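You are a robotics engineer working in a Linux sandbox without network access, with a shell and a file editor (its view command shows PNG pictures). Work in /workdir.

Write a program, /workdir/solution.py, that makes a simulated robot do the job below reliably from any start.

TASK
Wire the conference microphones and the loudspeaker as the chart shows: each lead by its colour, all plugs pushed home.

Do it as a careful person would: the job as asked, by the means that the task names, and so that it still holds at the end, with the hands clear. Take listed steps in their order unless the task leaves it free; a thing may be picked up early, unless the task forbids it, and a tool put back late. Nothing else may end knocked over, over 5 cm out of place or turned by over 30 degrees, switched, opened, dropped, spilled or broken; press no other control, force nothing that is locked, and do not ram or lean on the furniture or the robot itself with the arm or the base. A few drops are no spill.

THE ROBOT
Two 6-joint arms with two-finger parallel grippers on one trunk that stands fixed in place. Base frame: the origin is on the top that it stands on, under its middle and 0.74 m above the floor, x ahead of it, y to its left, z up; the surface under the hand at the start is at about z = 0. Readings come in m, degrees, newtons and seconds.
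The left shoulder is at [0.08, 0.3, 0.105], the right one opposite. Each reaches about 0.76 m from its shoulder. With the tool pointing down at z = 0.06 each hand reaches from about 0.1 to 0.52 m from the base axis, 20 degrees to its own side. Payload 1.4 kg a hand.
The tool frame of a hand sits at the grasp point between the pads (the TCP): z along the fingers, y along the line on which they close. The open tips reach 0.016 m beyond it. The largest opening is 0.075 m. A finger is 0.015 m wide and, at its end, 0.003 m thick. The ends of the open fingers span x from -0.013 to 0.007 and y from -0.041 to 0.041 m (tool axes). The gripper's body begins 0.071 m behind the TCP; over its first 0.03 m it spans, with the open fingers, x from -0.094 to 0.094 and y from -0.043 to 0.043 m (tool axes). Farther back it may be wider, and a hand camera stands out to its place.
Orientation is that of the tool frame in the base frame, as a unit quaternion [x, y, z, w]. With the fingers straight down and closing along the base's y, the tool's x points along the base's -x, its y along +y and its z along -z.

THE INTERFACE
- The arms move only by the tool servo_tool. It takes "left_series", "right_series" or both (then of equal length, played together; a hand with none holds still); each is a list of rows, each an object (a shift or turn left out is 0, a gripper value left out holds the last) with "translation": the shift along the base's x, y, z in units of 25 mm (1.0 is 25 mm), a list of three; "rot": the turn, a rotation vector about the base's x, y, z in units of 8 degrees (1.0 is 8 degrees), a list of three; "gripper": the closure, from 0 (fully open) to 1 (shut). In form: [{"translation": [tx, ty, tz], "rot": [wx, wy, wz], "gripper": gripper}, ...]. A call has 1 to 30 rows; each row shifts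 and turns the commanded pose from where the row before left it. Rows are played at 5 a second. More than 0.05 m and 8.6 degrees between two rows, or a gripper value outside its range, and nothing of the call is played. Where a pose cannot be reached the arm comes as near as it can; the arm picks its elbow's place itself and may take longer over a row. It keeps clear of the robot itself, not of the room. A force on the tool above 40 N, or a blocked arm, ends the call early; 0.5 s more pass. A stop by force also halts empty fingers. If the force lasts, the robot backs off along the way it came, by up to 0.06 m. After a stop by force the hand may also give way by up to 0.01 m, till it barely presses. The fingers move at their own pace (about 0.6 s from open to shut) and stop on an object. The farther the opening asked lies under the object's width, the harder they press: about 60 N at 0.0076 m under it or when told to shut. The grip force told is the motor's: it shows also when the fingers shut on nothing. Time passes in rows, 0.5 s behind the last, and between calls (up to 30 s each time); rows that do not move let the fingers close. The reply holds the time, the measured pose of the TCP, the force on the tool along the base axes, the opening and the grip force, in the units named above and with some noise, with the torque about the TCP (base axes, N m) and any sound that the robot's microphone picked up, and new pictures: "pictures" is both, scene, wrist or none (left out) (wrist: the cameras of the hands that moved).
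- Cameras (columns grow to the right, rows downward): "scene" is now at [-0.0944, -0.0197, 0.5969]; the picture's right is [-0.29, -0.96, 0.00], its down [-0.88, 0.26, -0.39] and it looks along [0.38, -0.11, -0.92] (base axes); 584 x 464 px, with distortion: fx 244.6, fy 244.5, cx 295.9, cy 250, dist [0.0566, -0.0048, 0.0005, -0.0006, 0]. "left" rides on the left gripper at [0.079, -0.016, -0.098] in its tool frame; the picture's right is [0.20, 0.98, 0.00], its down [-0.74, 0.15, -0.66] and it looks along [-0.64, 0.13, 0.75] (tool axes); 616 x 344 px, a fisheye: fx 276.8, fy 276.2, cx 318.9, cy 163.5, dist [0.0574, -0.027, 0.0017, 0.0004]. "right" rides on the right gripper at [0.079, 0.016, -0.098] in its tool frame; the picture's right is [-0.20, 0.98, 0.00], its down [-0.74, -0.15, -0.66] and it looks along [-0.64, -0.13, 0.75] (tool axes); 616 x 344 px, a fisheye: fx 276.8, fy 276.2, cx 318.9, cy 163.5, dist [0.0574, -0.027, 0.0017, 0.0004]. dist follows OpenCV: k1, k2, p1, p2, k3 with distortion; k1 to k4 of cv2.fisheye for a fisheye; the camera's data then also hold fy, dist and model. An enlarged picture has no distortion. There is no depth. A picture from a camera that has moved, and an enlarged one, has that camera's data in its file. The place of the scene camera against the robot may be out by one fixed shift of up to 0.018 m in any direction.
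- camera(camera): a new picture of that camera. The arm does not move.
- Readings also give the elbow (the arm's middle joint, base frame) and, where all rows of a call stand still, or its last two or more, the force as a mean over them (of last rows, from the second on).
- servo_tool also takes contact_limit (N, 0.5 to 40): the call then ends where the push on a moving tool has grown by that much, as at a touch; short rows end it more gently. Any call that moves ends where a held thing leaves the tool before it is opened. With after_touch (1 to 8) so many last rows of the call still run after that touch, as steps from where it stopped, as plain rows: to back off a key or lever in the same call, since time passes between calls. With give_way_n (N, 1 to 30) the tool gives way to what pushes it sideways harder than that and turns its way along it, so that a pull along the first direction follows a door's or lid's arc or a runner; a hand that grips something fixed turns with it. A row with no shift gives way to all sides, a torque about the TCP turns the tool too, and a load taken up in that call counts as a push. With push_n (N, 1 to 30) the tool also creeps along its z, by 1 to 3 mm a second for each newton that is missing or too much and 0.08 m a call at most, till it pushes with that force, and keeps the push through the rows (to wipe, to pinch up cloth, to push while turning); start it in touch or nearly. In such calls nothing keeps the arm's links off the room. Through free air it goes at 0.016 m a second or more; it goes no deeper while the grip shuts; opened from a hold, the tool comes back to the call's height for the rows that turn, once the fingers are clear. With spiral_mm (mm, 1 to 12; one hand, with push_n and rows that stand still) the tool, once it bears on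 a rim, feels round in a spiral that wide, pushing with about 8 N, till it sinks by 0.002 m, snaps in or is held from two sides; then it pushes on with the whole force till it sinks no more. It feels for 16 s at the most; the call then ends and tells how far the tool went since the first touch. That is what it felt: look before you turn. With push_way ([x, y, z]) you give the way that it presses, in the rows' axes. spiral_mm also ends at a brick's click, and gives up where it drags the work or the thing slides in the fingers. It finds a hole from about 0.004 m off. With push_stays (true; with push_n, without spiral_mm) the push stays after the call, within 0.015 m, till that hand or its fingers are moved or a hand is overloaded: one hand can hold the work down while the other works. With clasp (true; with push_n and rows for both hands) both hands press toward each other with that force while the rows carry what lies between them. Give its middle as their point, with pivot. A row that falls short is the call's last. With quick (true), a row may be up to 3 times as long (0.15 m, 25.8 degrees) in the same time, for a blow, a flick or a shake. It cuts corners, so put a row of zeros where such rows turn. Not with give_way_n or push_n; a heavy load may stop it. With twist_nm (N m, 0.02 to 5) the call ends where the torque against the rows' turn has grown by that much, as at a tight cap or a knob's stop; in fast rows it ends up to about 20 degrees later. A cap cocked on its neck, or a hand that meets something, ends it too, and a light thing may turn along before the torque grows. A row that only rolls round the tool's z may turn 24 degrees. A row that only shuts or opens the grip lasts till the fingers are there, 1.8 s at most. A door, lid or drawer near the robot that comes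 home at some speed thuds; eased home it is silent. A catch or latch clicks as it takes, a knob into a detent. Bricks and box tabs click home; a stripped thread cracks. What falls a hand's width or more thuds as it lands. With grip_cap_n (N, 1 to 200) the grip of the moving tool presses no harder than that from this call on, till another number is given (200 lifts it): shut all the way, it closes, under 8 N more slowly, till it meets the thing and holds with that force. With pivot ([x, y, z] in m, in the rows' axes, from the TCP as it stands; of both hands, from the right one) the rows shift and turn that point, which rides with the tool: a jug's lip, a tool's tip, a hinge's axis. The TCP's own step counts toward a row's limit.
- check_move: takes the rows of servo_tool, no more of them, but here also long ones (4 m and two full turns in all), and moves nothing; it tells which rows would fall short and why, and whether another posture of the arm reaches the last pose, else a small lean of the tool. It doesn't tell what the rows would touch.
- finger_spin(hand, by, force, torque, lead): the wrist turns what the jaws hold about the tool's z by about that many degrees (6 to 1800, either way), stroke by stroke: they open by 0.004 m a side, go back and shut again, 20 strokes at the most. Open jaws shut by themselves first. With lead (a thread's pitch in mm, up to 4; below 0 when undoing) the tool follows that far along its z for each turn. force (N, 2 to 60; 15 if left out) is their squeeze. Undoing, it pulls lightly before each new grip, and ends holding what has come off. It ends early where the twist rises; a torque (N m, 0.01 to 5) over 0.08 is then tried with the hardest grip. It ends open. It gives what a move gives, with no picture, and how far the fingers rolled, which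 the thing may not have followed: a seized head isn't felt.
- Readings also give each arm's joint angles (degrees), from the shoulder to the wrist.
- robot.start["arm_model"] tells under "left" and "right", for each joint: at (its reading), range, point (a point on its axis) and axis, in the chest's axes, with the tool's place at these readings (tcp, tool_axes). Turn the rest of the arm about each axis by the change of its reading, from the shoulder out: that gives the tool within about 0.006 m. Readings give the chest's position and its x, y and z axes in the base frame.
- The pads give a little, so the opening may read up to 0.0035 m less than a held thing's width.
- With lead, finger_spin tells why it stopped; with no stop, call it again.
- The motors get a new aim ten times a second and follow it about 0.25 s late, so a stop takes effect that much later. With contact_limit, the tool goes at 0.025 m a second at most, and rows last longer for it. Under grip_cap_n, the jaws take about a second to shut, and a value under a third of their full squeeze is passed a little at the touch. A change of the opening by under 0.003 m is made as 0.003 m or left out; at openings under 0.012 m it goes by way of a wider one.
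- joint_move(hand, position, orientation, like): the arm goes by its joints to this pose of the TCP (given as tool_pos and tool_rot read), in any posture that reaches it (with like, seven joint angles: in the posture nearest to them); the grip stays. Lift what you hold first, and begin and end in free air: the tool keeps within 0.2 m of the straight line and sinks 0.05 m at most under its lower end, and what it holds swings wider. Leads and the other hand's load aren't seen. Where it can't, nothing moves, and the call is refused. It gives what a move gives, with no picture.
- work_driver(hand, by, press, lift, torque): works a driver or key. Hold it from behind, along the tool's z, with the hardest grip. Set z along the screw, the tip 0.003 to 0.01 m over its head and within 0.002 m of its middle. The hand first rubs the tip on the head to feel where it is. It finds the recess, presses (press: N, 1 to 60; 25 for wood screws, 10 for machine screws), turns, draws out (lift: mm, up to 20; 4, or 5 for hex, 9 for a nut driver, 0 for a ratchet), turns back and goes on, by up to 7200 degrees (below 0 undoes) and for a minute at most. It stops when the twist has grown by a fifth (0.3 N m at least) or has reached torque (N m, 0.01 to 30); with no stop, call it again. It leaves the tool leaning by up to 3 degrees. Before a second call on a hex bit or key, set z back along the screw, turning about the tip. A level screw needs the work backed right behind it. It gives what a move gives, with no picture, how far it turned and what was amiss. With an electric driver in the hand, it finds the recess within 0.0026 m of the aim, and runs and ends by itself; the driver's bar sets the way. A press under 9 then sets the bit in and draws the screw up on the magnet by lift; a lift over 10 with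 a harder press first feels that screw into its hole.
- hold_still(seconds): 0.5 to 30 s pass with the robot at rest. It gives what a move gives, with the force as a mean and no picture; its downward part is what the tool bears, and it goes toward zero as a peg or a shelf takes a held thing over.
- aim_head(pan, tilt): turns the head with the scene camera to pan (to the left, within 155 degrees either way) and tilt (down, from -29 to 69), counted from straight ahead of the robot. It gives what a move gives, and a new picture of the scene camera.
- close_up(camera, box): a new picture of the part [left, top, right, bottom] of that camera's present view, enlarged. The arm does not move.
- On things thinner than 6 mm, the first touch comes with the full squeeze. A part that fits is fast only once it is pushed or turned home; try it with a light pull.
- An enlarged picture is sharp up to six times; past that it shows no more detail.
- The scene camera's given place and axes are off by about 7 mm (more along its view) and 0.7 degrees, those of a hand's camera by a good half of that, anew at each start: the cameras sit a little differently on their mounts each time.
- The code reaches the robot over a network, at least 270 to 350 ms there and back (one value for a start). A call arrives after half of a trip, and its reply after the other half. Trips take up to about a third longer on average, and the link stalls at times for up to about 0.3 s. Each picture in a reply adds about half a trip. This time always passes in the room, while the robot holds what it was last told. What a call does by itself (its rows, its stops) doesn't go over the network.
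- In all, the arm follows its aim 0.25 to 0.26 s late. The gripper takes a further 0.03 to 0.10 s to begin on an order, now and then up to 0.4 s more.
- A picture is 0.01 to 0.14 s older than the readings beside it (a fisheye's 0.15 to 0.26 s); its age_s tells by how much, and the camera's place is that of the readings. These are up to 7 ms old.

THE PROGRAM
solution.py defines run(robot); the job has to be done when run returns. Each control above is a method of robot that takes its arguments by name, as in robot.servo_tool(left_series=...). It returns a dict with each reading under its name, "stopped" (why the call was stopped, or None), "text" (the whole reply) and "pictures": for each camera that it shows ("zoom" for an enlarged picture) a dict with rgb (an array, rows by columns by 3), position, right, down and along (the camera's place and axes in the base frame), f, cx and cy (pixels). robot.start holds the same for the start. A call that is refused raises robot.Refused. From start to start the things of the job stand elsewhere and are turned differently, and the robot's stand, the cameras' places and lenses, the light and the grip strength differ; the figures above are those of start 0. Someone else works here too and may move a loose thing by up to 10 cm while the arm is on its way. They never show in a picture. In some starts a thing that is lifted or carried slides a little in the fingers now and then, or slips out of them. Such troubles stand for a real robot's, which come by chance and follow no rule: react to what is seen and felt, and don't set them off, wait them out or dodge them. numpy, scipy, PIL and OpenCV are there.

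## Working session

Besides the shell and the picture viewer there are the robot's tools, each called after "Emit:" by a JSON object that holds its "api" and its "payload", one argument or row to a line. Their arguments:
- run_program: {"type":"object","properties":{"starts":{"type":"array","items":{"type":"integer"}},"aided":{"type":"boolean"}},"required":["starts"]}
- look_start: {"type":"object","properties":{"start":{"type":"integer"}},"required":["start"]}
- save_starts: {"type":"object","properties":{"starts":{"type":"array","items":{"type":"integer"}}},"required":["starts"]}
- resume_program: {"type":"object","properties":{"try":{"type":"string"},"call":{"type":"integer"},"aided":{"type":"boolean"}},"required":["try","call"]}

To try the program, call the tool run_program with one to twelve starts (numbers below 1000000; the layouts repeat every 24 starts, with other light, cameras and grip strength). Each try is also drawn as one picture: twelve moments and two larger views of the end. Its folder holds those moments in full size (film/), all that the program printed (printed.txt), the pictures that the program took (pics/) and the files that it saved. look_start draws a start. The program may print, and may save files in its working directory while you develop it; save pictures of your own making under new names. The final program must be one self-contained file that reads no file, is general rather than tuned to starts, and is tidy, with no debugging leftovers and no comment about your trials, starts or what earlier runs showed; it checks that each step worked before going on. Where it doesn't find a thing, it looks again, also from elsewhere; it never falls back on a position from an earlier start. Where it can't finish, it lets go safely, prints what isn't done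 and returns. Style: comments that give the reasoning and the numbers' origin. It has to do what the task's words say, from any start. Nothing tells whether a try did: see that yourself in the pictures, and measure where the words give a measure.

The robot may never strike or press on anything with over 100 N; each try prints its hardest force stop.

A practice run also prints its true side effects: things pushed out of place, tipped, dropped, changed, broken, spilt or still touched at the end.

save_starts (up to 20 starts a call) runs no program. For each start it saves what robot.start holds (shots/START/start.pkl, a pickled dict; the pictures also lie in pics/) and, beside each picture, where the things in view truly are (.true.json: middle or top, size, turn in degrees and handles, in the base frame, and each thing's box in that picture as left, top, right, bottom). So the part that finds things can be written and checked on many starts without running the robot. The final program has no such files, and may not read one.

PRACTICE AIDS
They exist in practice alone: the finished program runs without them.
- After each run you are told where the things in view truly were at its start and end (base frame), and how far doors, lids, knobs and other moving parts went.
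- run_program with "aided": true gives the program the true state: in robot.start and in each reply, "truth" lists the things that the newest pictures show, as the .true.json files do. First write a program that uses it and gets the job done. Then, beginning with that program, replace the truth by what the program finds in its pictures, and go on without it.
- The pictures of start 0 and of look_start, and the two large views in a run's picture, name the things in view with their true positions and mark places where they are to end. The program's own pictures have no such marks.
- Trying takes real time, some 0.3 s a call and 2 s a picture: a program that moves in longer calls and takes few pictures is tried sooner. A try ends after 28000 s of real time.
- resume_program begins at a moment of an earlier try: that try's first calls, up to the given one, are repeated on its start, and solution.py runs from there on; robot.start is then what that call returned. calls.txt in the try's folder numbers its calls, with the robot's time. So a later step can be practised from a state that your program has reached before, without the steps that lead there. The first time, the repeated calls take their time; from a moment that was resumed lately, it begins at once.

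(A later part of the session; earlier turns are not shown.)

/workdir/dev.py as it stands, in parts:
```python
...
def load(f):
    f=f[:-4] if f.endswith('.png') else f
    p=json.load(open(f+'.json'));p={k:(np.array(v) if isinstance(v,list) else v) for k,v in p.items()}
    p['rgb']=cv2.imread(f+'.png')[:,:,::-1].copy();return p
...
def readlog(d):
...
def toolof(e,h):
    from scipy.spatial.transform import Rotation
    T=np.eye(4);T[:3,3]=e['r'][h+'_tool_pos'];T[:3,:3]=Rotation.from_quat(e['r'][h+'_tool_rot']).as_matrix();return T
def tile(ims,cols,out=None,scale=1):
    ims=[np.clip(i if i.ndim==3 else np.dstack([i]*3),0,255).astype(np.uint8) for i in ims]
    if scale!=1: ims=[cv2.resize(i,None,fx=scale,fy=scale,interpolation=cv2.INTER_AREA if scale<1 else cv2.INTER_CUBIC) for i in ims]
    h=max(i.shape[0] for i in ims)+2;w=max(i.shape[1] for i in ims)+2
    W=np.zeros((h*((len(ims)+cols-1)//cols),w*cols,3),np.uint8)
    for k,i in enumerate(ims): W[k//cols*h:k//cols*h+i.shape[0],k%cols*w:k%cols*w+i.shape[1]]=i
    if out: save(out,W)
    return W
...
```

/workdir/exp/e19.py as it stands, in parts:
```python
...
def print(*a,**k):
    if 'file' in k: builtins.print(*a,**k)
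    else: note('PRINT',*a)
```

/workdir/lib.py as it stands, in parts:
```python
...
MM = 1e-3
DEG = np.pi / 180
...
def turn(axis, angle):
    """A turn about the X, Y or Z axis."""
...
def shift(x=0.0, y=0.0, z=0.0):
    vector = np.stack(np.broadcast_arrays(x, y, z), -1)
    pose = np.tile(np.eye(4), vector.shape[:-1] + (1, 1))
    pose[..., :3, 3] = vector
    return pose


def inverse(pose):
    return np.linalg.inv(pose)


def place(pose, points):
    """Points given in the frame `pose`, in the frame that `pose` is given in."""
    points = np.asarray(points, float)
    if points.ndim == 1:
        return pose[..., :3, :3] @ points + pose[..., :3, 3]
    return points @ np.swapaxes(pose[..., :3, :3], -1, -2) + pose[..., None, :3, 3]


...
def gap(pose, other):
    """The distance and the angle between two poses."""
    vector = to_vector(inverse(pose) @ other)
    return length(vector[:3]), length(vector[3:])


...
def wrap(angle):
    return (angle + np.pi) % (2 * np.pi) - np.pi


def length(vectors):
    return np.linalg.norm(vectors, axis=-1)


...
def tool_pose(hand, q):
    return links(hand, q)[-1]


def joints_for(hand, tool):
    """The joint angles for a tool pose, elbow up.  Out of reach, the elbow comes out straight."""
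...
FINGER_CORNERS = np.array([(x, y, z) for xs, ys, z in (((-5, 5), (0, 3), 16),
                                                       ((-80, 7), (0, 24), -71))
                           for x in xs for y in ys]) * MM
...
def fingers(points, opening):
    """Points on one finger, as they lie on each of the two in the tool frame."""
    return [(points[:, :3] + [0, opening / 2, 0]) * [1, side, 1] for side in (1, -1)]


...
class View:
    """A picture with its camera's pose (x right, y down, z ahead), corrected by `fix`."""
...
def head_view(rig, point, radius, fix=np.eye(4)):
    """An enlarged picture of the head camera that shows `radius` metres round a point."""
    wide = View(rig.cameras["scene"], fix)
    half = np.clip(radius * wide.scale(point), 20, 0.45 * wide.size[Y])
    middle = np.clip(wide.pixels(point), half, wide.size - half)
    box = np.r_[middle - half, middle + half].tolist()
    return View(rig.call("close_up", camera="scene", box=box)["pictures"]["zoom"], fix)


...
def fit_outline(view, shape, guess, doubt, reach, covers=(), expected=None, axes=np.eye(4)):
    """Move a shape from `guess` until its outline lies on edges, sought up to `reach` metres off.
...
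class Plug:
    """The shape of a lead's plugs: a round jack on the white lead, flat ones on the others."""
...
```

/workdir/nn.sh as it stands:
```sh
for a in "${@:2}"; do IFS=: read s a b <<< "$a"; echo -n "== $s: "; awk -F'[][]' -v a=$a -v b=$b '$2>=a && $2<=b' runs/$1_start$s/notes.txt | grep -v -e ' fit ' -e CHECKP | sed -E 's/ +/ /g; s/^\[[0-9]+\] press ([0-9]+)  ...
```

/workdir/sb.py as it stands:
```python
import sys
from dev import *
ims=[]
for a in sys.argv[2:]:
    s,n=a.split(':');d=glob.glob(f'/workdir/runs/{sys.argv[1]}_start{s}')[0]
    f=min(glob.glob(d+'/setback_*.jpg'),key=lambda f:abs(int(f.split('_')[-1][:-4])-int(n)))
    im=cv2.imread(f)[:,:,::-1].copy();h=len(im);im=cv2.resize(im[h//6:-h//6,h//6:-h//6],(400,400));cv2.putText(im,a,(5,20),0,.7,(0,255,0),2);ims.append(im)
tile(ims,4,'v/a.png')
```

```bash
cd /workdir && python3 sb.py 034 1:74 5:69 5:77 23:69 23:79 2:84 3:88 9:111; ./nn.sh 034 1:88:146 5:92:148 0:88:160 9:70:111 23:100:170
```

```text
== 1: [101] take left nose 6.9 [-25.9 -0.6 22.9] lean -161 [102] travel_together t=207 [105] run t=220 [106] tip [-46.5 -0.5 48.9] axis [1.3 2. ] [109] tip [5.9 -0.5 10.2] axis [6.1 0.3] [111] tip [6.4 -0.3 -0. ] axis [6.2 0.3] [113] tip [-6. -0.5 0. ] axis [-2.2 -0.5] p0:71.3 [114] NOT HOME ('GUEST', 'OUT') t=240 [116] tip [-5.1 -2.2 9.6] axis [-0.2 0.2] [119] tip [5.1 -0.1 10.3] axis [5.8 -0.1] [121] tip [8.1 -2. 0.2] axis [6.2 -0.1] [123] tip [-4.1 -0.7 -0. ] axis [-2.1 -0.4] p0:71.2 [124] NOT HOME ('GUEST', 'OUT') t=259 [126] tip [-0.5 0.1 11.8] axis [0. 0.3] [129] tip [6.3 0. 10. ] axis [5.8 0.1] [131] tip [6.5 0.2 -0. ] axis [6.3 0.2] [133] tip [-6.3 0.3 0. ] axis [-2.5 -0.6] p0:71.7 [134] NOT HOME ('GUEST', 'OUT') t=278 [136] tip [-4.3 2.7 10.9] axis [-0. 0.6] [139] tip [4.6 -0.8 9.3] axis [5.5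 0.3] [141] tip [5.7 -1.5 -0.1] axis [6.3 -0. ] [143] tip [-6.6 -1.6 0.1] axis [-2.3 0.3] p0:71.2 [144] NOT HOME ('GUEST', 'OUT') t=298 [146] tip [-6.7 -0.6 11.5] axis [-0. 0.3] [146] SETBACK the yellow plug does not snap into GUEST OUT 
== 5: [96] take right nose 7.0 [-25.4 -0.1 25.7] lean -156 [97] travel_together t=214 [104] run t=234 [105] tip [-46.9 6.1 36.7] axis [-1. 1.1] [108] tip [5.8 -0.6 4.7] axis [5.3 0.3] [110] tip [6.6 -0.9 0. ] axis [6.4 0.1] [112] tip [-0.3 -0.2 -2.9] axis [-1.4 -0.1] p8:72.8 p11:71.8 p14:69.7 p16:69.1 p17:68.1 p18:67.3 [120]  arm was blocked; the commanded pose is now the measur p8:70.4 p11:69.0 p14:68.1 [124] EXTRA None {'heard': 'snap'} p16:63.6 p0:68.6 [125] HOME ('CHAIR', 'IN') t=274 [125] let_go left t=274 [128] pass_to left body t=282 [140] let_go left t=312 [148] SETBACK the left arm does not reach 
== 0: [88] take left nose 10.4 [-21.8 1.3 28.3] lean -150 [89] travel_together t=171 [93] run t=184 [94] tip [-40.1 -10.9 32.2] axis [-1.8 -5. ] [97] tip [5.5 1.6 8.3] axis [5.4 -0. ] [99] tip [6. 0.3 5.1] axis [5.8 -0.1] [101] tip [6.8 0.6 0. ] axis [6.2 0.1] [103] tip [-0.2 0.4 -2.6] axis [-1.4 0.3] p8:77.3 p11:76.0 p14:74.4 p16:73.6 p17:72.5 p19:71.6 [111]  arm was blocked; the commanded pose is now the measur p8:74.6 p11:73.4 p14:71.8 [115] EXTRA None {'heard': 'snap'} p16:67.7 p0:72.7 [116] HOME ('CHAIR', 'OUT') t=227 [116] let_go right t=227 [119] pass_to right body t=234 [133] take right body 14.0 [1.6 0.6 7.7] lean 138 [133] let_go left t=262 [136] run t=272 [138] tip [-47. -35.9 29.7] axis [-3.4 -3.1] [141] tip [6.5 -3.7 9.6] axis [5.6 -0.8] [143] tip [4.9 -0.1 3.2] axis [5.6 -0.4] [145] tip [7.3 0.7 0.1] axis [6.2 -0.1] [147] tip [-1.3 0.4 -3.1] axis [-1.6 0.6] p8:77.1 p11:75.6 p14:74.3 p15:73.4 p17:72.9 [154]  arm was blocked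; the commanded pose is now the measur p8:74.9 p11:73.3 p14:72.0 [158] EXTRA None {'heard': 'snap'} p15:68.0 p0:72.7 [159] HOME ('GUEST', 'IN') t=319 [159] let_go right t=319 
== 9: [70] loose [259 -33 7](105,0,-5) [70] pick left nose cost 0.0 lean -150 t=147 [83] take left nose 7.0 [-23.8 1.5 25.8] lean -150 [84] travel_together t=171 [87] run t=180 [88] tip [-55.8 -10.7 43.3] axis [1.5 -2.8] [91] tip [4. -0.7 7.7] axis [5.4 -0.3] [93] tip [6. 0.8 0. ] axis [6.1 0. ] [95] tip [-1. 0.5 -3.7] axis [-1.6 0.1] p8:65.0 p11:64.0 p14:62.5 p16:61.8 p17:61.0 [102]  arm was blocked; the commanded pose is now the measur p8:62.9 p11:61.8 p14:60.8 p16:60.3 [107] EXTRA None {'heard': 'snap'} p17:55.8 p0:60.2 [108] HOME ('CHAIR', 'OUT') t=220 [108] let_go right t=220 [111] pass_to right body t=228 [111] SETBACK the hands cannot meet 
== 23: [100] travel_together t=232 [105] run t=247 [106] tip [-55.7 10.2 38.2] axis [-0.9 0.4] [109] tip [6.5 2.4 8.2] axis [5.5 -0. ] [111] tip [6.3 2.5 3. ] axis [6. 0.2] [113] tip [5.5 2.6 2.9] axis [5.7 0.4] [115] tip [6.3 -0.2 4.7] axis [6. 0.2] [117] tip [7.6 -0.8 0.1] axis [6.2 -0.1] [119] tip [-0.7 -0.3 -3.4] axis [-1.6 -0.1] p8:76.1 p11:74.9 p14:73.1 [124]  arm was blocked; the commanded pose is now the measur p8:74.3 p11:72.9 p14:71.5 p15:70.2 [129]  arm was blocked; the commanded pose is now the measur p0:71.1 [130] HOME ('CLERK', 'IN') t=293 [130] let_go left t=293 [133] pass_to left body t=302 [145] take left body 14.1 [1.4 -0.6 9.8] lean 138 [145] let_go right t=322 [148] run t=331 [150] tip [-51.1 40.7 39.3] axis [0.7 0.6] [153] tip [7.6 2.2 8.6] axis [5.4 0.2] [155] tip [8.2 0.4 5.2] axis [5.9 0.1] [157] tip [6.1 -0.3 0.2] axis [6.3 -0. ] [159] tip [-0.7 0. -2.3] axis [-1.3 -0.6] p8:74.9 p11:74.0 p14:72.7 p16:72.0 p17:71.2 [166]  arm was blocked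; the commanded pose is now the measur p8:73.1 p11:71.8 p14:71.0 [170] EXTRA None {'heard': 'snap'} p16:66.7 
```

View /workdir/v/a.png

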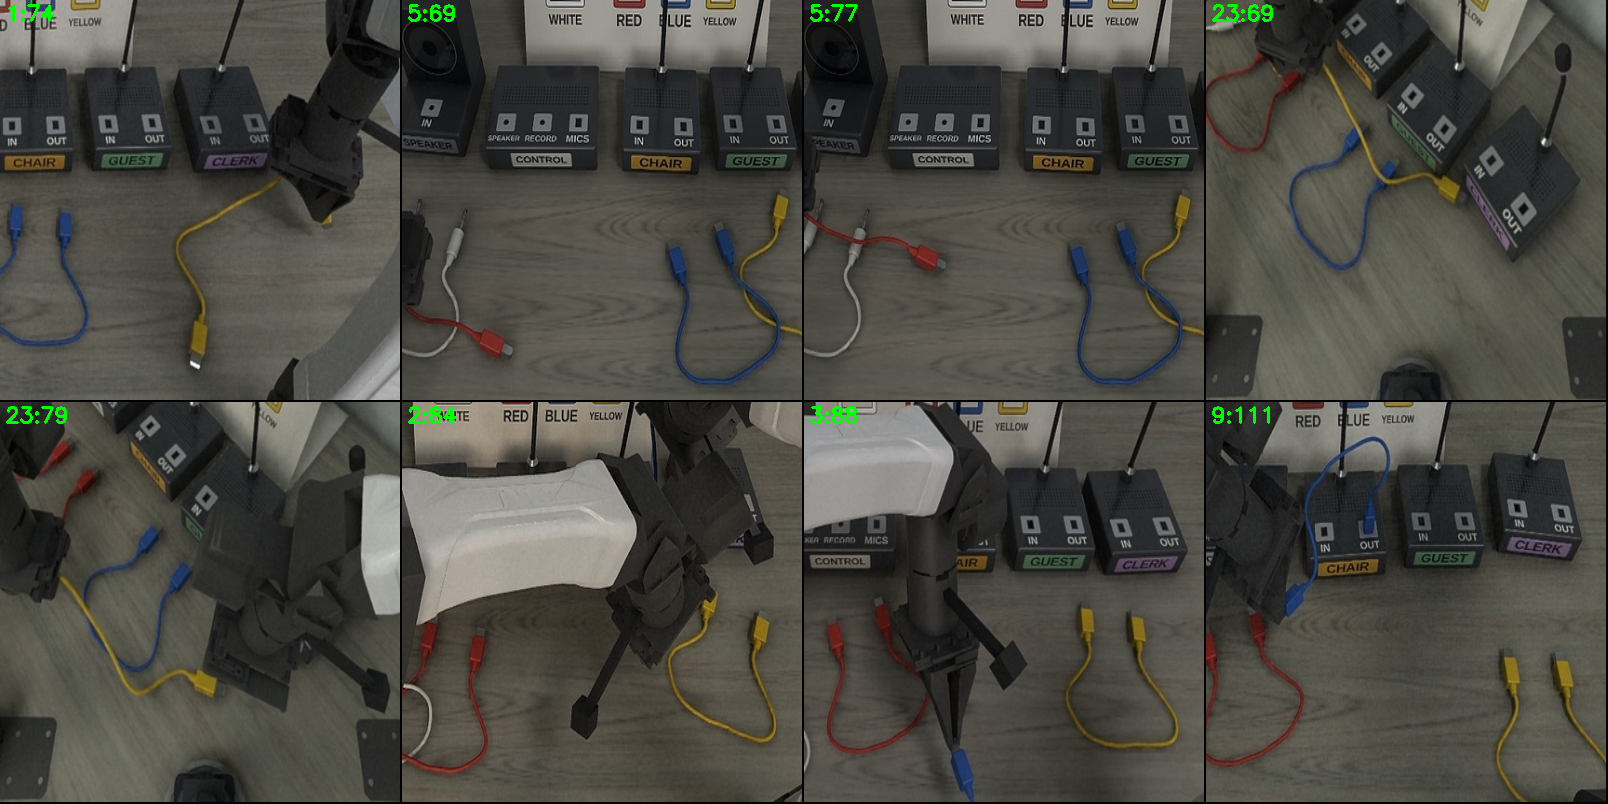

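```bash
cd /workdir && cat > zz.py <<'E'
# zz.py RUN crop start:n ... : raw hand pictures, middle crop
import sys
from dev import *
ims=[];C={};f=float(sys.argv[2])
for a in sys.argv[3:]:
    s,n=a.split(':');d=f'/workdir/runs/{sys.argv[1]}_start{s}'
    if d not in C: C[d]=[e for e in readlog(d) if e['name']=='close_up']
    e=min(C[d],key=lambda e:abs(e['n']-int(n)));im=load(e['file'])['rgb'];h=len(im);k=int(h*(1-f)/2)
    im=np.clip(cv2.resize(im[k:h-k,k:h-k],(400,400),interpolation=cv2.INTER_CUBIC)*1.3,0,255).astype(np.uint8);cv2.putText(im,'%s:%d'%(s,e['n']),(5,20),0,.6,(0,255,0),2);ims.append(im)
tile(ims,4,'v/a.png')
E
python3 zz.py 034 0.55 1:109 1:111 1:113 1:131 0:97 0:101 0:103 9:93
cat > blk.py <<'E'
import sys,re
from dev import *
from lib import *
R=[]
for d in sorted(glob.glob('/workdir/runs/03[134]*')):
    L=[e for e in readlog(d) if 'r' in e]
    for a,e in zip(L,L[1:]):
        if e['name']!='servo_tool': continue
        h='left' if 'left_series' in e['k'] else 'right';rows=e['k'][h+'_series']
        if len(rows)!=3: continue
        C=tool_pose(h,e['told'][h]);T=toolof(a,h);g=gap(T,C);st=length(np.sum([r['translation'] for r in rows],0))*25
        b='blocked' in str(e['r']['stopped'])
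        if g[0]>.09: R.append((g[0]*1e3,g[1]/DEG,st,b,C[2,3]*1e3,length(a['r'][h+'_force']),gap(T,toolof(e,h))[0]*1e3,e['r']['t']-a['r']['t'],np.abs(e['told'][h]-joints_for(h,T)).max()/DEG,int(d[-20:].split('/')[-1][:3])))
R=np.array(R);np.set_printoptions(precision=1,suppress=True,linewidth=200)
print('gap ang step blocked cmdz F moved dt joint');print(R[R[:,3]>0][:22]);print(R[(R[:,3]==0)&(R[:,0]>125)][:30])
E
python3 blk.py
```

```text
gap ang step blocked cmdz F moved dt joint
[[131.9  27.3  18.    1.   -6.2  14.8   6.3   2.   15.7  31. ]
 [130.9  21.1  35.7   1.  -27.5   8.5   3.5   2.1  12.3  31. ]
 [129.8  20.9  34.8   1.  -26.    8.6   3.4   2.   12.1  31. ]
 [114.2  23.5  16.9   1.   -4.7  13.1   3.5   2.   13.   31. ]
 [115.5  23.   26.    1.   -9.6  10.7   3.6   1.9  15.4  31. ]
 [108.2  21.7  24.1   1.   -0.2   9.    4.    2.   14.1  31. ]
 [120.4  24.6  21.3   1.   -2.9  12.3   4.5   2.   15.5  31. ]
 [132.6  27.5  19.9   1.   -4.1  14.3   5.1   2.   17.   31. ]
 [121.4  25.1  18.3   1.   -8.3  14.3   3.9   1.9  14.7  31. ]
 [129.2  27.   18.    1.  -12.6  16.1   5.4   1.9  15.2  31. ]
 [129.6  26.8  16.9   1.  -10.9  14.7   4.4   2.   14.9  31. ]
 [117.9  23.7  21.7   1.   -9.2  12.2   5.    2.   14.7  31. ]
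 [119.4  24.   22.4   1.   -9.2  11.2   4.2   2.   14.9  31. ]
 [117.8  23.7  21.6   1.   -8.3  10.5   4.3   2.   14.7  31. ]
 [118.9  23.9  21.5   1.   -9.2  11.6   4.6   1.9  14.9  31. ]
 [100.5  19.7  27.8   1.  -15.1   7.5   1.9   2.   13.4  31. ]
 [115.3  23.   25.8   1.  -10.5   8.9   3.7   2.1  15.1  31. ]
 [119.7  24.5  21.2   1.   -3.1  12.3   2.3   1.9  15.2  31. ]
 [113.2  23.4  20.2   1.    2.   10.7   3.7   2.   14.1  31. ]
 [132.4  27.7  19.6   1.   -5.5  15.8   4.5   2.   16.9  31. ]
 [143.4  27.5  19.    1.  -42.2  16.5   3.5   2.   12.6  31. ]
 [129.   26.6  23.1   1.  -14.5  11.2   5.    2.   17.3  31. ]]
[[126.7  25.9  17.1   0.  -11.   16.5   5.8   1.5  13.7  31. ]
 [128.   26.4  17.5   0.   -8.3  15.7   5.9   1.4  14.7  31. ]
 [131.   27.1  17.4   0.   -5.7  15.7   4.1   1.5  15.5  31. ]
 [376.2 113.3  15.5   0.  330.    4.3   0.1   1.4  75.2  31. ]
 [375.9 113.5  17.2   0.  330.    2.8   0.    1.4  75.2  31. ]
 [127.2  26.3  17.1   0.  -10.1  16.2   5.7   1.4  14.4  31. ]
 [132.2  27.4  17.6   0.  -13.9  16.6   5.5   1.5  15.6  31. ]
 [129.   27.   17.7   0.  -12.3  15.7   5.3   1.4  14.8  31. ]
 [126.9  26.7  17.1   0.  -14.6  16.    5.    1.4  14.5  31. ]
 [130.9  29.1  13.    0.    3.4  21.4   1.9   1.5  14.7  31. ]
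 [141.7  31.7  12.3   0.   -1.2  23.6   5.6   1.3  15.9  31. ]
 [132.7  26.1  17.6   0.  -27.7  15.8   4.1   1.2  12.3  31. ]
 [126.5  24.   19.3   0.  -30.3  13.2   2.    1.4  11.   31. ]
 [136.5  28.9  15.2   0.  -15.6  18.8   5.2   1.5  15.3  31. ]
 [126.2  25.7  16.6   0.  -18.   15.5   6.9   1.5  12.9  31. ]
 [126.   26.7  17.4   0.    3.5  17.4  11.4   1.4  14.9  31. ]
 [130.5  27.   18.1   0.  -10.9  16.3   4.9   1.4  14.7  31. ]
 [129.8  25.8  19.9   0.  -14.1  14.9   3.1   1.5  14.3  31. ]
 [134.   27.4  17.8   0.  -11.   15.3   6.7   1.4  15.1  31. ]
 [131.4  26.9  17.4   0.   -9.8  15.6   6.2   1.6  14.6  31. ]
 [136.   27.9  18.2   0.  -11.8  14.5   3.1   1.4  15.7  31. ]
 [127.5  25.7  19.5   0.   -9.4  14.4   3.4   1.4  14.9  31. ]
 [126.4  25.7  16.8   0.  -10.3  15.9   6.9   1.6  13.3  31. ]
 [125.2  24.7  15.1   0.  -22.3  19.5   1.7   1.5  10.4  31. ]
 [137.6  27.3  14.2   0.  -30.3  22.5   4.2   1.5  11.4  31. ]
 [148.4  29.5  14.1   0.  -40.1  24.7   1.5   1.5  12.   31. ]
 [128.6  23.2  24.    0.  -12.6  14.8   3.2   1.5  11.3  31. ]]
```

View /workdir/v/a.png

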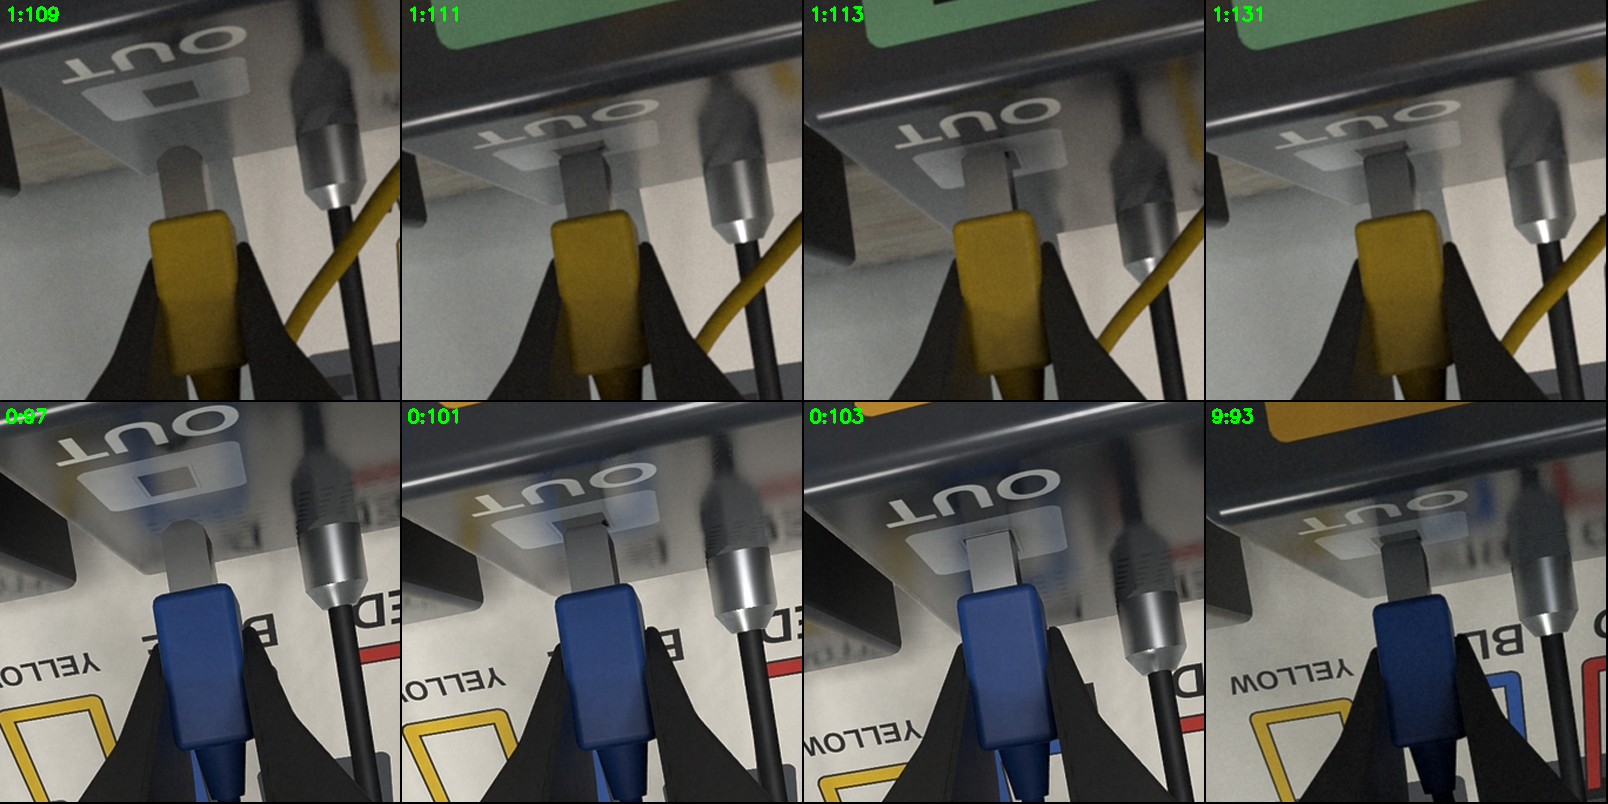

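```bash
cd /workdir && cat > t33.py <<'E'
import sys,re
from dev import *
from lib import *
np.set_printoptions(precision=1,suppress=True,linewidth=200)
COL={'CHAIR IN':'red','CONTROL MICS':'red','CHAIR OUT':'blue','GUEST IN':'blue','GUEST OUT':'yellow','CLERK IN':'yellow'}
out={True:[],False:[]}
for d in sorted(glob.glob('/workdir/runs/03[134]*')):
    L=[e for e in readlog(d) if e['name']=='close_up'];first=False
    for l in open(d+'/notes.txt'):
        m=re.match(r'\[(\d+)\] +(.*)',l)
        if not m: continue
        n,t=int(m[1]),m[2];v=[float(x) for x in re.findall(r'-?\d+\.?\d*',t)]
        if t.startswith('take') and 'body' in t: hand=t.split()[1];tk=v
        if t.startswith('run'): first=True;tips=[]
        if t.startswith('tip'): tips.append((n,v))
        if t.startswith(('HOME','NOT HOME')) and first and 'SPEAKER' not in t:
            first=False;key=' '.join(re.findall(r"'(\w+)'",t));pl=Plug(COL[key])
            held=shift(tk[1]*MM,0,tk[3]*MM)@turn(Y,(tk[4]-180)*DEG);res=[]
            for n2,_ in (tips[0],tips[-2],tips[-1]):
                e=[e for e in L if e['n']==n2][0];p=load(e['file']);T=toolof(e,hand);V=View(p,T@e['mount'][hand]@inverse(View(p).pose))
                cov=[place(T,f) for f in fingers(FINGER_CORNERS,e['r'][hand+'_opening'])]
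                f=max([fit_outline(V,pl,T@held@turn(Y,a*DEG),(4,.5,4,.5,10,.5),.002,cov,T@held,axes=T) for a in (0,-8,8)],key=lambda f:f.support)
                H=inverse(T)@f.pose;res+=[wrap(np.arctan2(H[2,0],-H[0,0])-tk[4]*DEG)/DEG,f.support*10]
            ok=tips[-1][1][2]<-2;out[ok].append([tk[4]]+res)
            if not ok: print(d[-11:],n,hand,key,np.array(tk),np.array(res),np.array(tips[-1][1][:4]))
print(np.percentile(out[True],[5,25,50,75,95],0),len(out[True]))
E
python3 t33.py
```

```text
031_start56 412 right CLERK IN [ 14.   -1.4   1.1  10.2 129. ] [ 0.1  7.2  4.1  6.6 -7.   6.8] [-9.2 -1.8  0.6 -2.7]
031_start61 889 right GUEST OUT [ 14.1  -0.1   2.2  10.4 129. ] [-8.3  6.7  2.8  5.2  6.7  4.9] [-8.1 -0.8  0.1 -0.7]
031_start63 786 right CLERK IN [ 14.2   0.9   0.8  11.2 144. ] [-5.2  5.8  4.6  4.9  5.7  5.2] [-4.3  0.3  0.1 -0. ]
031_start92 230 left CLERK IN [ 14.2  -2.    0.1  13.2 133. ] [-1.6  6.5 -1.5  6.4 -1.5  6.2] [-4.3 -1.1  0.1  0.1]
031_start92 404 left GUEST IN [ 14.1  -0.7  -0.7  10.2 129. ] [  2.9   5.6   0.3   6.7 -11.8   6.7] [-4.8  0.3  0.1  0. ]
/033_start0 98 right CHAIR OUT [ 14.    1.2  -0.8   9.3 138. ] [-3.2  6.8 -2.5  5.9 -2.7  6.2] [-7.2 -1.6  0.  -2.6]
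/034_start1 114 right GUEST OUT [ 13.9  -1.    0.4   8.5 138. ] [-4.8  6.  -1.1  6.7 -4.7  6.9] [-6.  -0.5  0.  -2.2]
[[123.  -14.8   5.8 -13.3   5.8 -15.2   6.3]
 [129.  -11.2   6.4  -8.4   6.4 -13.3   6.6]
 [129.   -6.7   6.6  -4.6   6.6 -11.5   6.8]
 [130.   -2.    6.8  -0.2   6.7  -8.6   7. ]
 [138.    1.7   7.1   4.8   7.    1.9   7.1]] 61
```

```bash
cd /workdir && cat >> blk.py <<'E'
print('new blocked');print(R[(R[:,3]>0)&(R[:,9]>31)]);print('free');F=R[(R[:,3]==0)&(R[:,6]<2.5)&(R[:,0]<200)];print(F[np.argsort(-F[:,0])][:25])
E
python3 blk.py | sed -n '/new blocked/,$p'; grep -h "blocked" runs/034_start*/notes.txt | cut -c1-90 | head -12; python3 - <<'E'
from dev import *
L=readlog('runs/034_start0')
print([e for e in L if e.get('n')==111 and 'r' in e][0]['r']['text'][:900])
E
```

```text
new blocked
[[130.2  26.3  10.2   1.  -15.5  14.6   6.4   1.9  15.3  33. ]
 [128.8  26.1   9.6   1.  -14.1  14.7   6.5   2.   15.1  34. ]
 [124.1  25.   10.2   1.   -8.8  12.9   5.5   2.   15.3  34. ]
 [115.5  22.5  12.2   1.   -8.8   9.7   4.    1.9  13.4  34. ]
 [125.6  24.5  11.8   1.  -17.   14.7   3.8   1.9  14.5  34. ]
 [124.   25.   10.1   1.  -10.5  14.2   5.    2.   14.8  34. ]
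 [129.9  25.3  10.    1.  -28.5  15.1   5.9   2.1  12.8  34. ]
 [119.8  24.3   9.7   1.  -17.6  14.4   4.4   1.9  13.7  34. ]]
free
[[148.4  29.5  14.1   0.  -40.1  24.7   1.5   1.5  12.   31. ]
 [130.9  29.1  13.    0.    3.4  21.4   1.9   1.5  14.7  31. ]
 [126.5  24.   19.3   0.  -30.3  13.2   2.    1.4  11.   31. ]
 [125.2  24.7  15.1   0.  -22.3  19.5   1.7   1.5  10.4  31. ]
 [122.3  25.7  17.2   0.   -9.3  15.6   0.8   1.5  13.6  31. ]
 [121.2  24.4   9.8   0.  -10.1  13.9   1.2   1.5  14.2  33. ]
 [120.8  23.5  10.4   0.  -22.2  14.4   0.9   1.4  11.9  34. ]
 [120.   24.2  10.3   0.   -8.7  14.    1.1   1.4  14.   34. ]
 [119.7  26.4  14.2   0.    8.8  17.5   2.1   1.5  13.5  31. ]
 [119.6  23.1  23.3   0.   -8.4  11.1   1.6   1.4  12.7  31. ]
 [118.3  24.   18.    0.   -1.9  12.    2.2   1.5  13.2  31. ]
 [117.1  24.1  18.2   0.   -6.2  14.4   2.3   1.5  13.8  31. ]
 [116.6  22.7  18.    0.  -17.4  13.1   1.3   1.4  10.7  31. ]
 [115.9  23.6  17.3   0.   -0.8  13.2   2.1   1.5  12.8  31. ]
 [115.5  23.7  17.5   0.    3.   12.6   2.3   1.5  13.6  31. ]
 [115.   22.3  11.4   0.   -9.9  13.2   1.4   1.5  13.3  34. ]
 [114.6  23.   10.1   0.   -5.   12.4   0.9   1.5  13.6  34. ]
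 [114.5  23.   10.3   0.   -3.4  12.3   0.7   1.4  14.1  34. ]
 [114.3  23.4  17.2   0.   -2.9  13.4   1.5   1.4  13.   31. ]
 [114.2  23.7  20.2   0.    2.3  12.6   0.9   1.5  14.5  31. ]
 [113.8  23.4  20.    0.    4.6  10.9   0.9   1.5  14.5  31. ]
 [112.1  22.5  10.5   0.   -4.4  12.7   1.3   1.4  13.1  33. ]
 [111.8  22.   22.1   0.   -2.7  11.1   2.    1.4  12.2  31. ]
 [111.5  21.6  10.1   0.  -15.4  12.4   1.1   1.5  10.9  34. ]
 [111.2  22.4  17.1   0.   -1.2  11.    1.7   1.4  11.6  31. ]]
[111] EXTRA stopped in row 3 (right hand): the arm was blocked; the commanded pose is now 
[154] EXTRA stopped in row 3 (right hand): the arm was blocked; the commanded pose is now 
[124] EXTRA stopped in row 3 (left hand): the arm was blocked; the commanded pose is now t
[129] EXTRA stopped in row 3 (left hand): the arm was blocked; the commanded pose is now t
[166] EXTRA stopped in row 3 (left hand): the arm was blocked; the commanded pose is now t
[120] EXTRA stopped in row 3 (left hand): the arm was blocked; the commanded pose is now t
[102] EXTRA stopped in row 3 (right hand): the arm was blocked; the commanded pose is now 
t: 219.0
left_tool_pos: [0.3093, 0.013, 0.1036]
left_tool_rot: [0.387, 0.875, -0.179, 0.227]
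left_force: [-0.3, 1.1, 0.6]
left_wrist_torque: [0.02, 0.03, -0.01]
left_opening: 0.0104
left_finger_force: 59.7
left_joint angles: [44.9, 4.2, 0.0, 108.7, 34.7, 80.6, 0.0]
left_elbow: [0.0879, 0.2719, 0.3681]
right_tool_pos: [0.4254, -0.1276, 0.0767]
right_tool_rot: [0.016, 0.91, 0.038, 0.414]
right_force: [-1.1, -0.1, 2.9]
right_wrist_torque: [0.01, 0.07, -0.03]
right_opening: 0.014
right_finger_force: 60.0
right_joint angles: [30.9, 1.8, 0.0, 125.0, 7.4, 109.8, 24.4]
right_elbow: [0.0838, -0.2859, 0.369]
right joints allow a turn about the tool's z of: [90.0, -90.0]
chest position: [-0.0001, -0.0, 0.105]
chest axes: [[1.0, 0.0, 0.0001], [0.0, 1.0, 0.0], [-0.0001, 0.0, 1.0]]
head pan, tilt: [0.0, 50.0]
stops so far: 1
stopped in row 3 (right hand): the arm was blocked; the commanded pose is now
```

```bash
cd /workdir && cat > pr.py <<'E'
import sys,re
from dev import *
from lib import *
np.set_printoptions(precision=1,suppress=True,linewidth=200)
for a in sys.argv[1:]:
    d,x,y=a.split(':');L=[e for e in readlog('runs/'+d) if 'r' in e];print(a)
    for a,e in zip(L,L[1:]):
        if e['name']!='servo_tool' or not int(x)<=e['n']<=int(y): continue
        h='left' if 'left_series' in e['k'] else 'right';q=joints_for(h,toolof(a if e['r']['stopped'] else e,h))
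        print(e['n'],(e['told'][h]-q)/DEG,np.array(e['r'][h+'_force']),np.array(e['r'][h+'_wrist_torque'])*10,toolof(e,h)[:3,3]*1e3,'B' if e['r']['stopped'] else '',e['r'].get('heard',''))
E
python3 pr.py 034_start0:105:116 034_start23:121:130; grep -B7 "HOME.*SPEAKER" runs/031_start*/notes.txt | grep -e "press 2" -e "press 3" | head -8
```

```text
034_start0:105:116
105 [0.1 2.1 2.  6.2 1.7 0.2] [ 2.7 -0.5  6.2] [ 0.5 -1.   0.6] [ 424.4 -127.    77.3]  
106 [0.1 3.  2.7 8.5 2.4 0. ] [ 1.9 -0.2  7.5] [-0.6 -0.5  0.2] [ 423.2 -126.9   76. ]  
107 [ 0.3  3.7  3.6 10.5  3.1  0.1] [2.9 0.8 9.9] [-1.2 -0.9 -0.2] [ 422.3 -127.4   74.4]  
108 [ 0.2  4.1  4.  11.8  3.6 -0. ] [ 2.6  0.2 11.9] [-1.2 -0.6 -0.2] [ 422.1 -127.1   73.6]  
109 [ 0.4  4.6  4.2 13.1  3.7 -0.1] [ 3.7  1.2 13.5] [-1.3 -0.7  0.3] [ 421.8 -127.1   72.5]  
110 [ 0.2  4.9  4.7 14.1  4.4  0.1] [ 2.8 -0.5 14.4] [-1.3 -0.7  0.4] [ 421.5 -126.6   71.6]  
111 [ 0.3  5.5  5.1 15.1  4.6 -0. ] [-1.1 -0.1  2.9] [ 0.1  0.7 -0.3] [ 425.4 -127.6   76.7] B 
112 [0.1 2.  2.1 6.  1.6 0. ] [1.1 0.  9.9] [-0.8  0.6 -0.6] [ 424.2 -127.1   74.6]  
113 [ 0.1  3.   2.7  8.4  2.4 -0.1] [ 1.1 -0.9 12.7] [-0.7  0.5 -0.3] [ 422.9 -126.9   73.4]  
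114 [ 0.2  3.7  3.6 10.5  3.   0.1] [ 0.3 -0.3 15.5] [-0.9 -0.1 -0.3] [ 422.  -126.6   71.8]  
115 [ 0.3  3.6  3.9 12.   3.5 -0.1] [-0.3 -1.1 17.2] [-1.8 -1.7 -1. ] [ 422.2 -126.8   67.7]  snap
116 [-0.   0.3  0.2  0.5  0.6  0.1] [-0.6 -0.4  3.2] [-0.5 -1.   0. ] [ 425.4 -126.7   72.7]  
034_start23:121:130
121 [ 0.   2.4  2.2  7.  -0.7  0.1] [ 1.  -2.2  5.5] [-0.2 -0.7 -0.2] [ 237.6 -112.4   76.1]  
122 [-0.   3.3  3.1  9.2 -1.   0.1] [ 2.6 -4.   6.8] [-0.3 -1.2  0.1] [ 236.9 -111.7   74.9]  
123 [-0.2  4.3  3.7 12.1 -1.2  0.1] [ 1.8 -2.9  9.1] [-1.2 -1.1  0.8] [ 237.5 -110.5   73.1]  
124 [-0.   4.8  4.2 13.4 -1.6 -0. ] [-0.7  1.7  1.6] [-0.2  0.2  0.4] [ 239.3 -112.7   75.9] B 
125 [ 0.1  2.4  2.1  7.  -0.7  0.3] [ 0.  -1.3  8.5] [0.2 0.1 0.5] [ 238.  -112.3   74.3]  
126 [ 0.2  3.4  2.9  9.4 -1.2  0. ] [ 0.9 -0.6 10.4] [-0.2 -0.3  0.7] [ 236.4 -111.6   72.9]  
127 [-0.   4.2  4.  11.8 -1.4  0.1] [ 1.1 -0.2 13.2] [-0.8  0.   0.6] [ 236.  -111.2   71.5]  
128 [-0.1  4.8  4.  13.5 -1.3  0.2] [ 0.3  1.  14.7] [-0.9 -0.5  0. ] [ 235.6 -111.1   70.2]  
129 [-0.   5.3  4.6 14.5 -1.7  0. ] [-1.2  1.5  4.3] [-0.7  0.2  0.5] [ 238.6 -113.3   70.7] B snap
130 [-0.   0.1 -0.1  0.2  0.   0.1] [ 1.4 -0.2  1.2] [-0.6  0.   0.3] [ 238.7 -113.5   71.1]  
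runs/031_start58/notes.txt-[1065]    press 20 [5.5, -0.6, 12.2] z 64.7
runs/031_start59/notes.txt-[615]    press 20 [-0.8, -0.2, 16.9] z 77.9
runs/031_start59/notes.txt-[616]    press 23 [0.5, 0.4, 17.5] z 73.3
runs/031_start59/notes.txt-[617]    press 26 [1.3, -0.8, 21.3] z 71.3
runs/031_start59/notes.txt-[618]    press 29 [0.5, -0.5, 23.6] z 69.5
runs/031_start63/notes.txt-[1088]    press 20 [1.2, -1.2, 17.3] z 78.2
runs/031_start63/notes.txt-[1089]    press 23 [5.1, -0.9, 16.0] z 67.0
```

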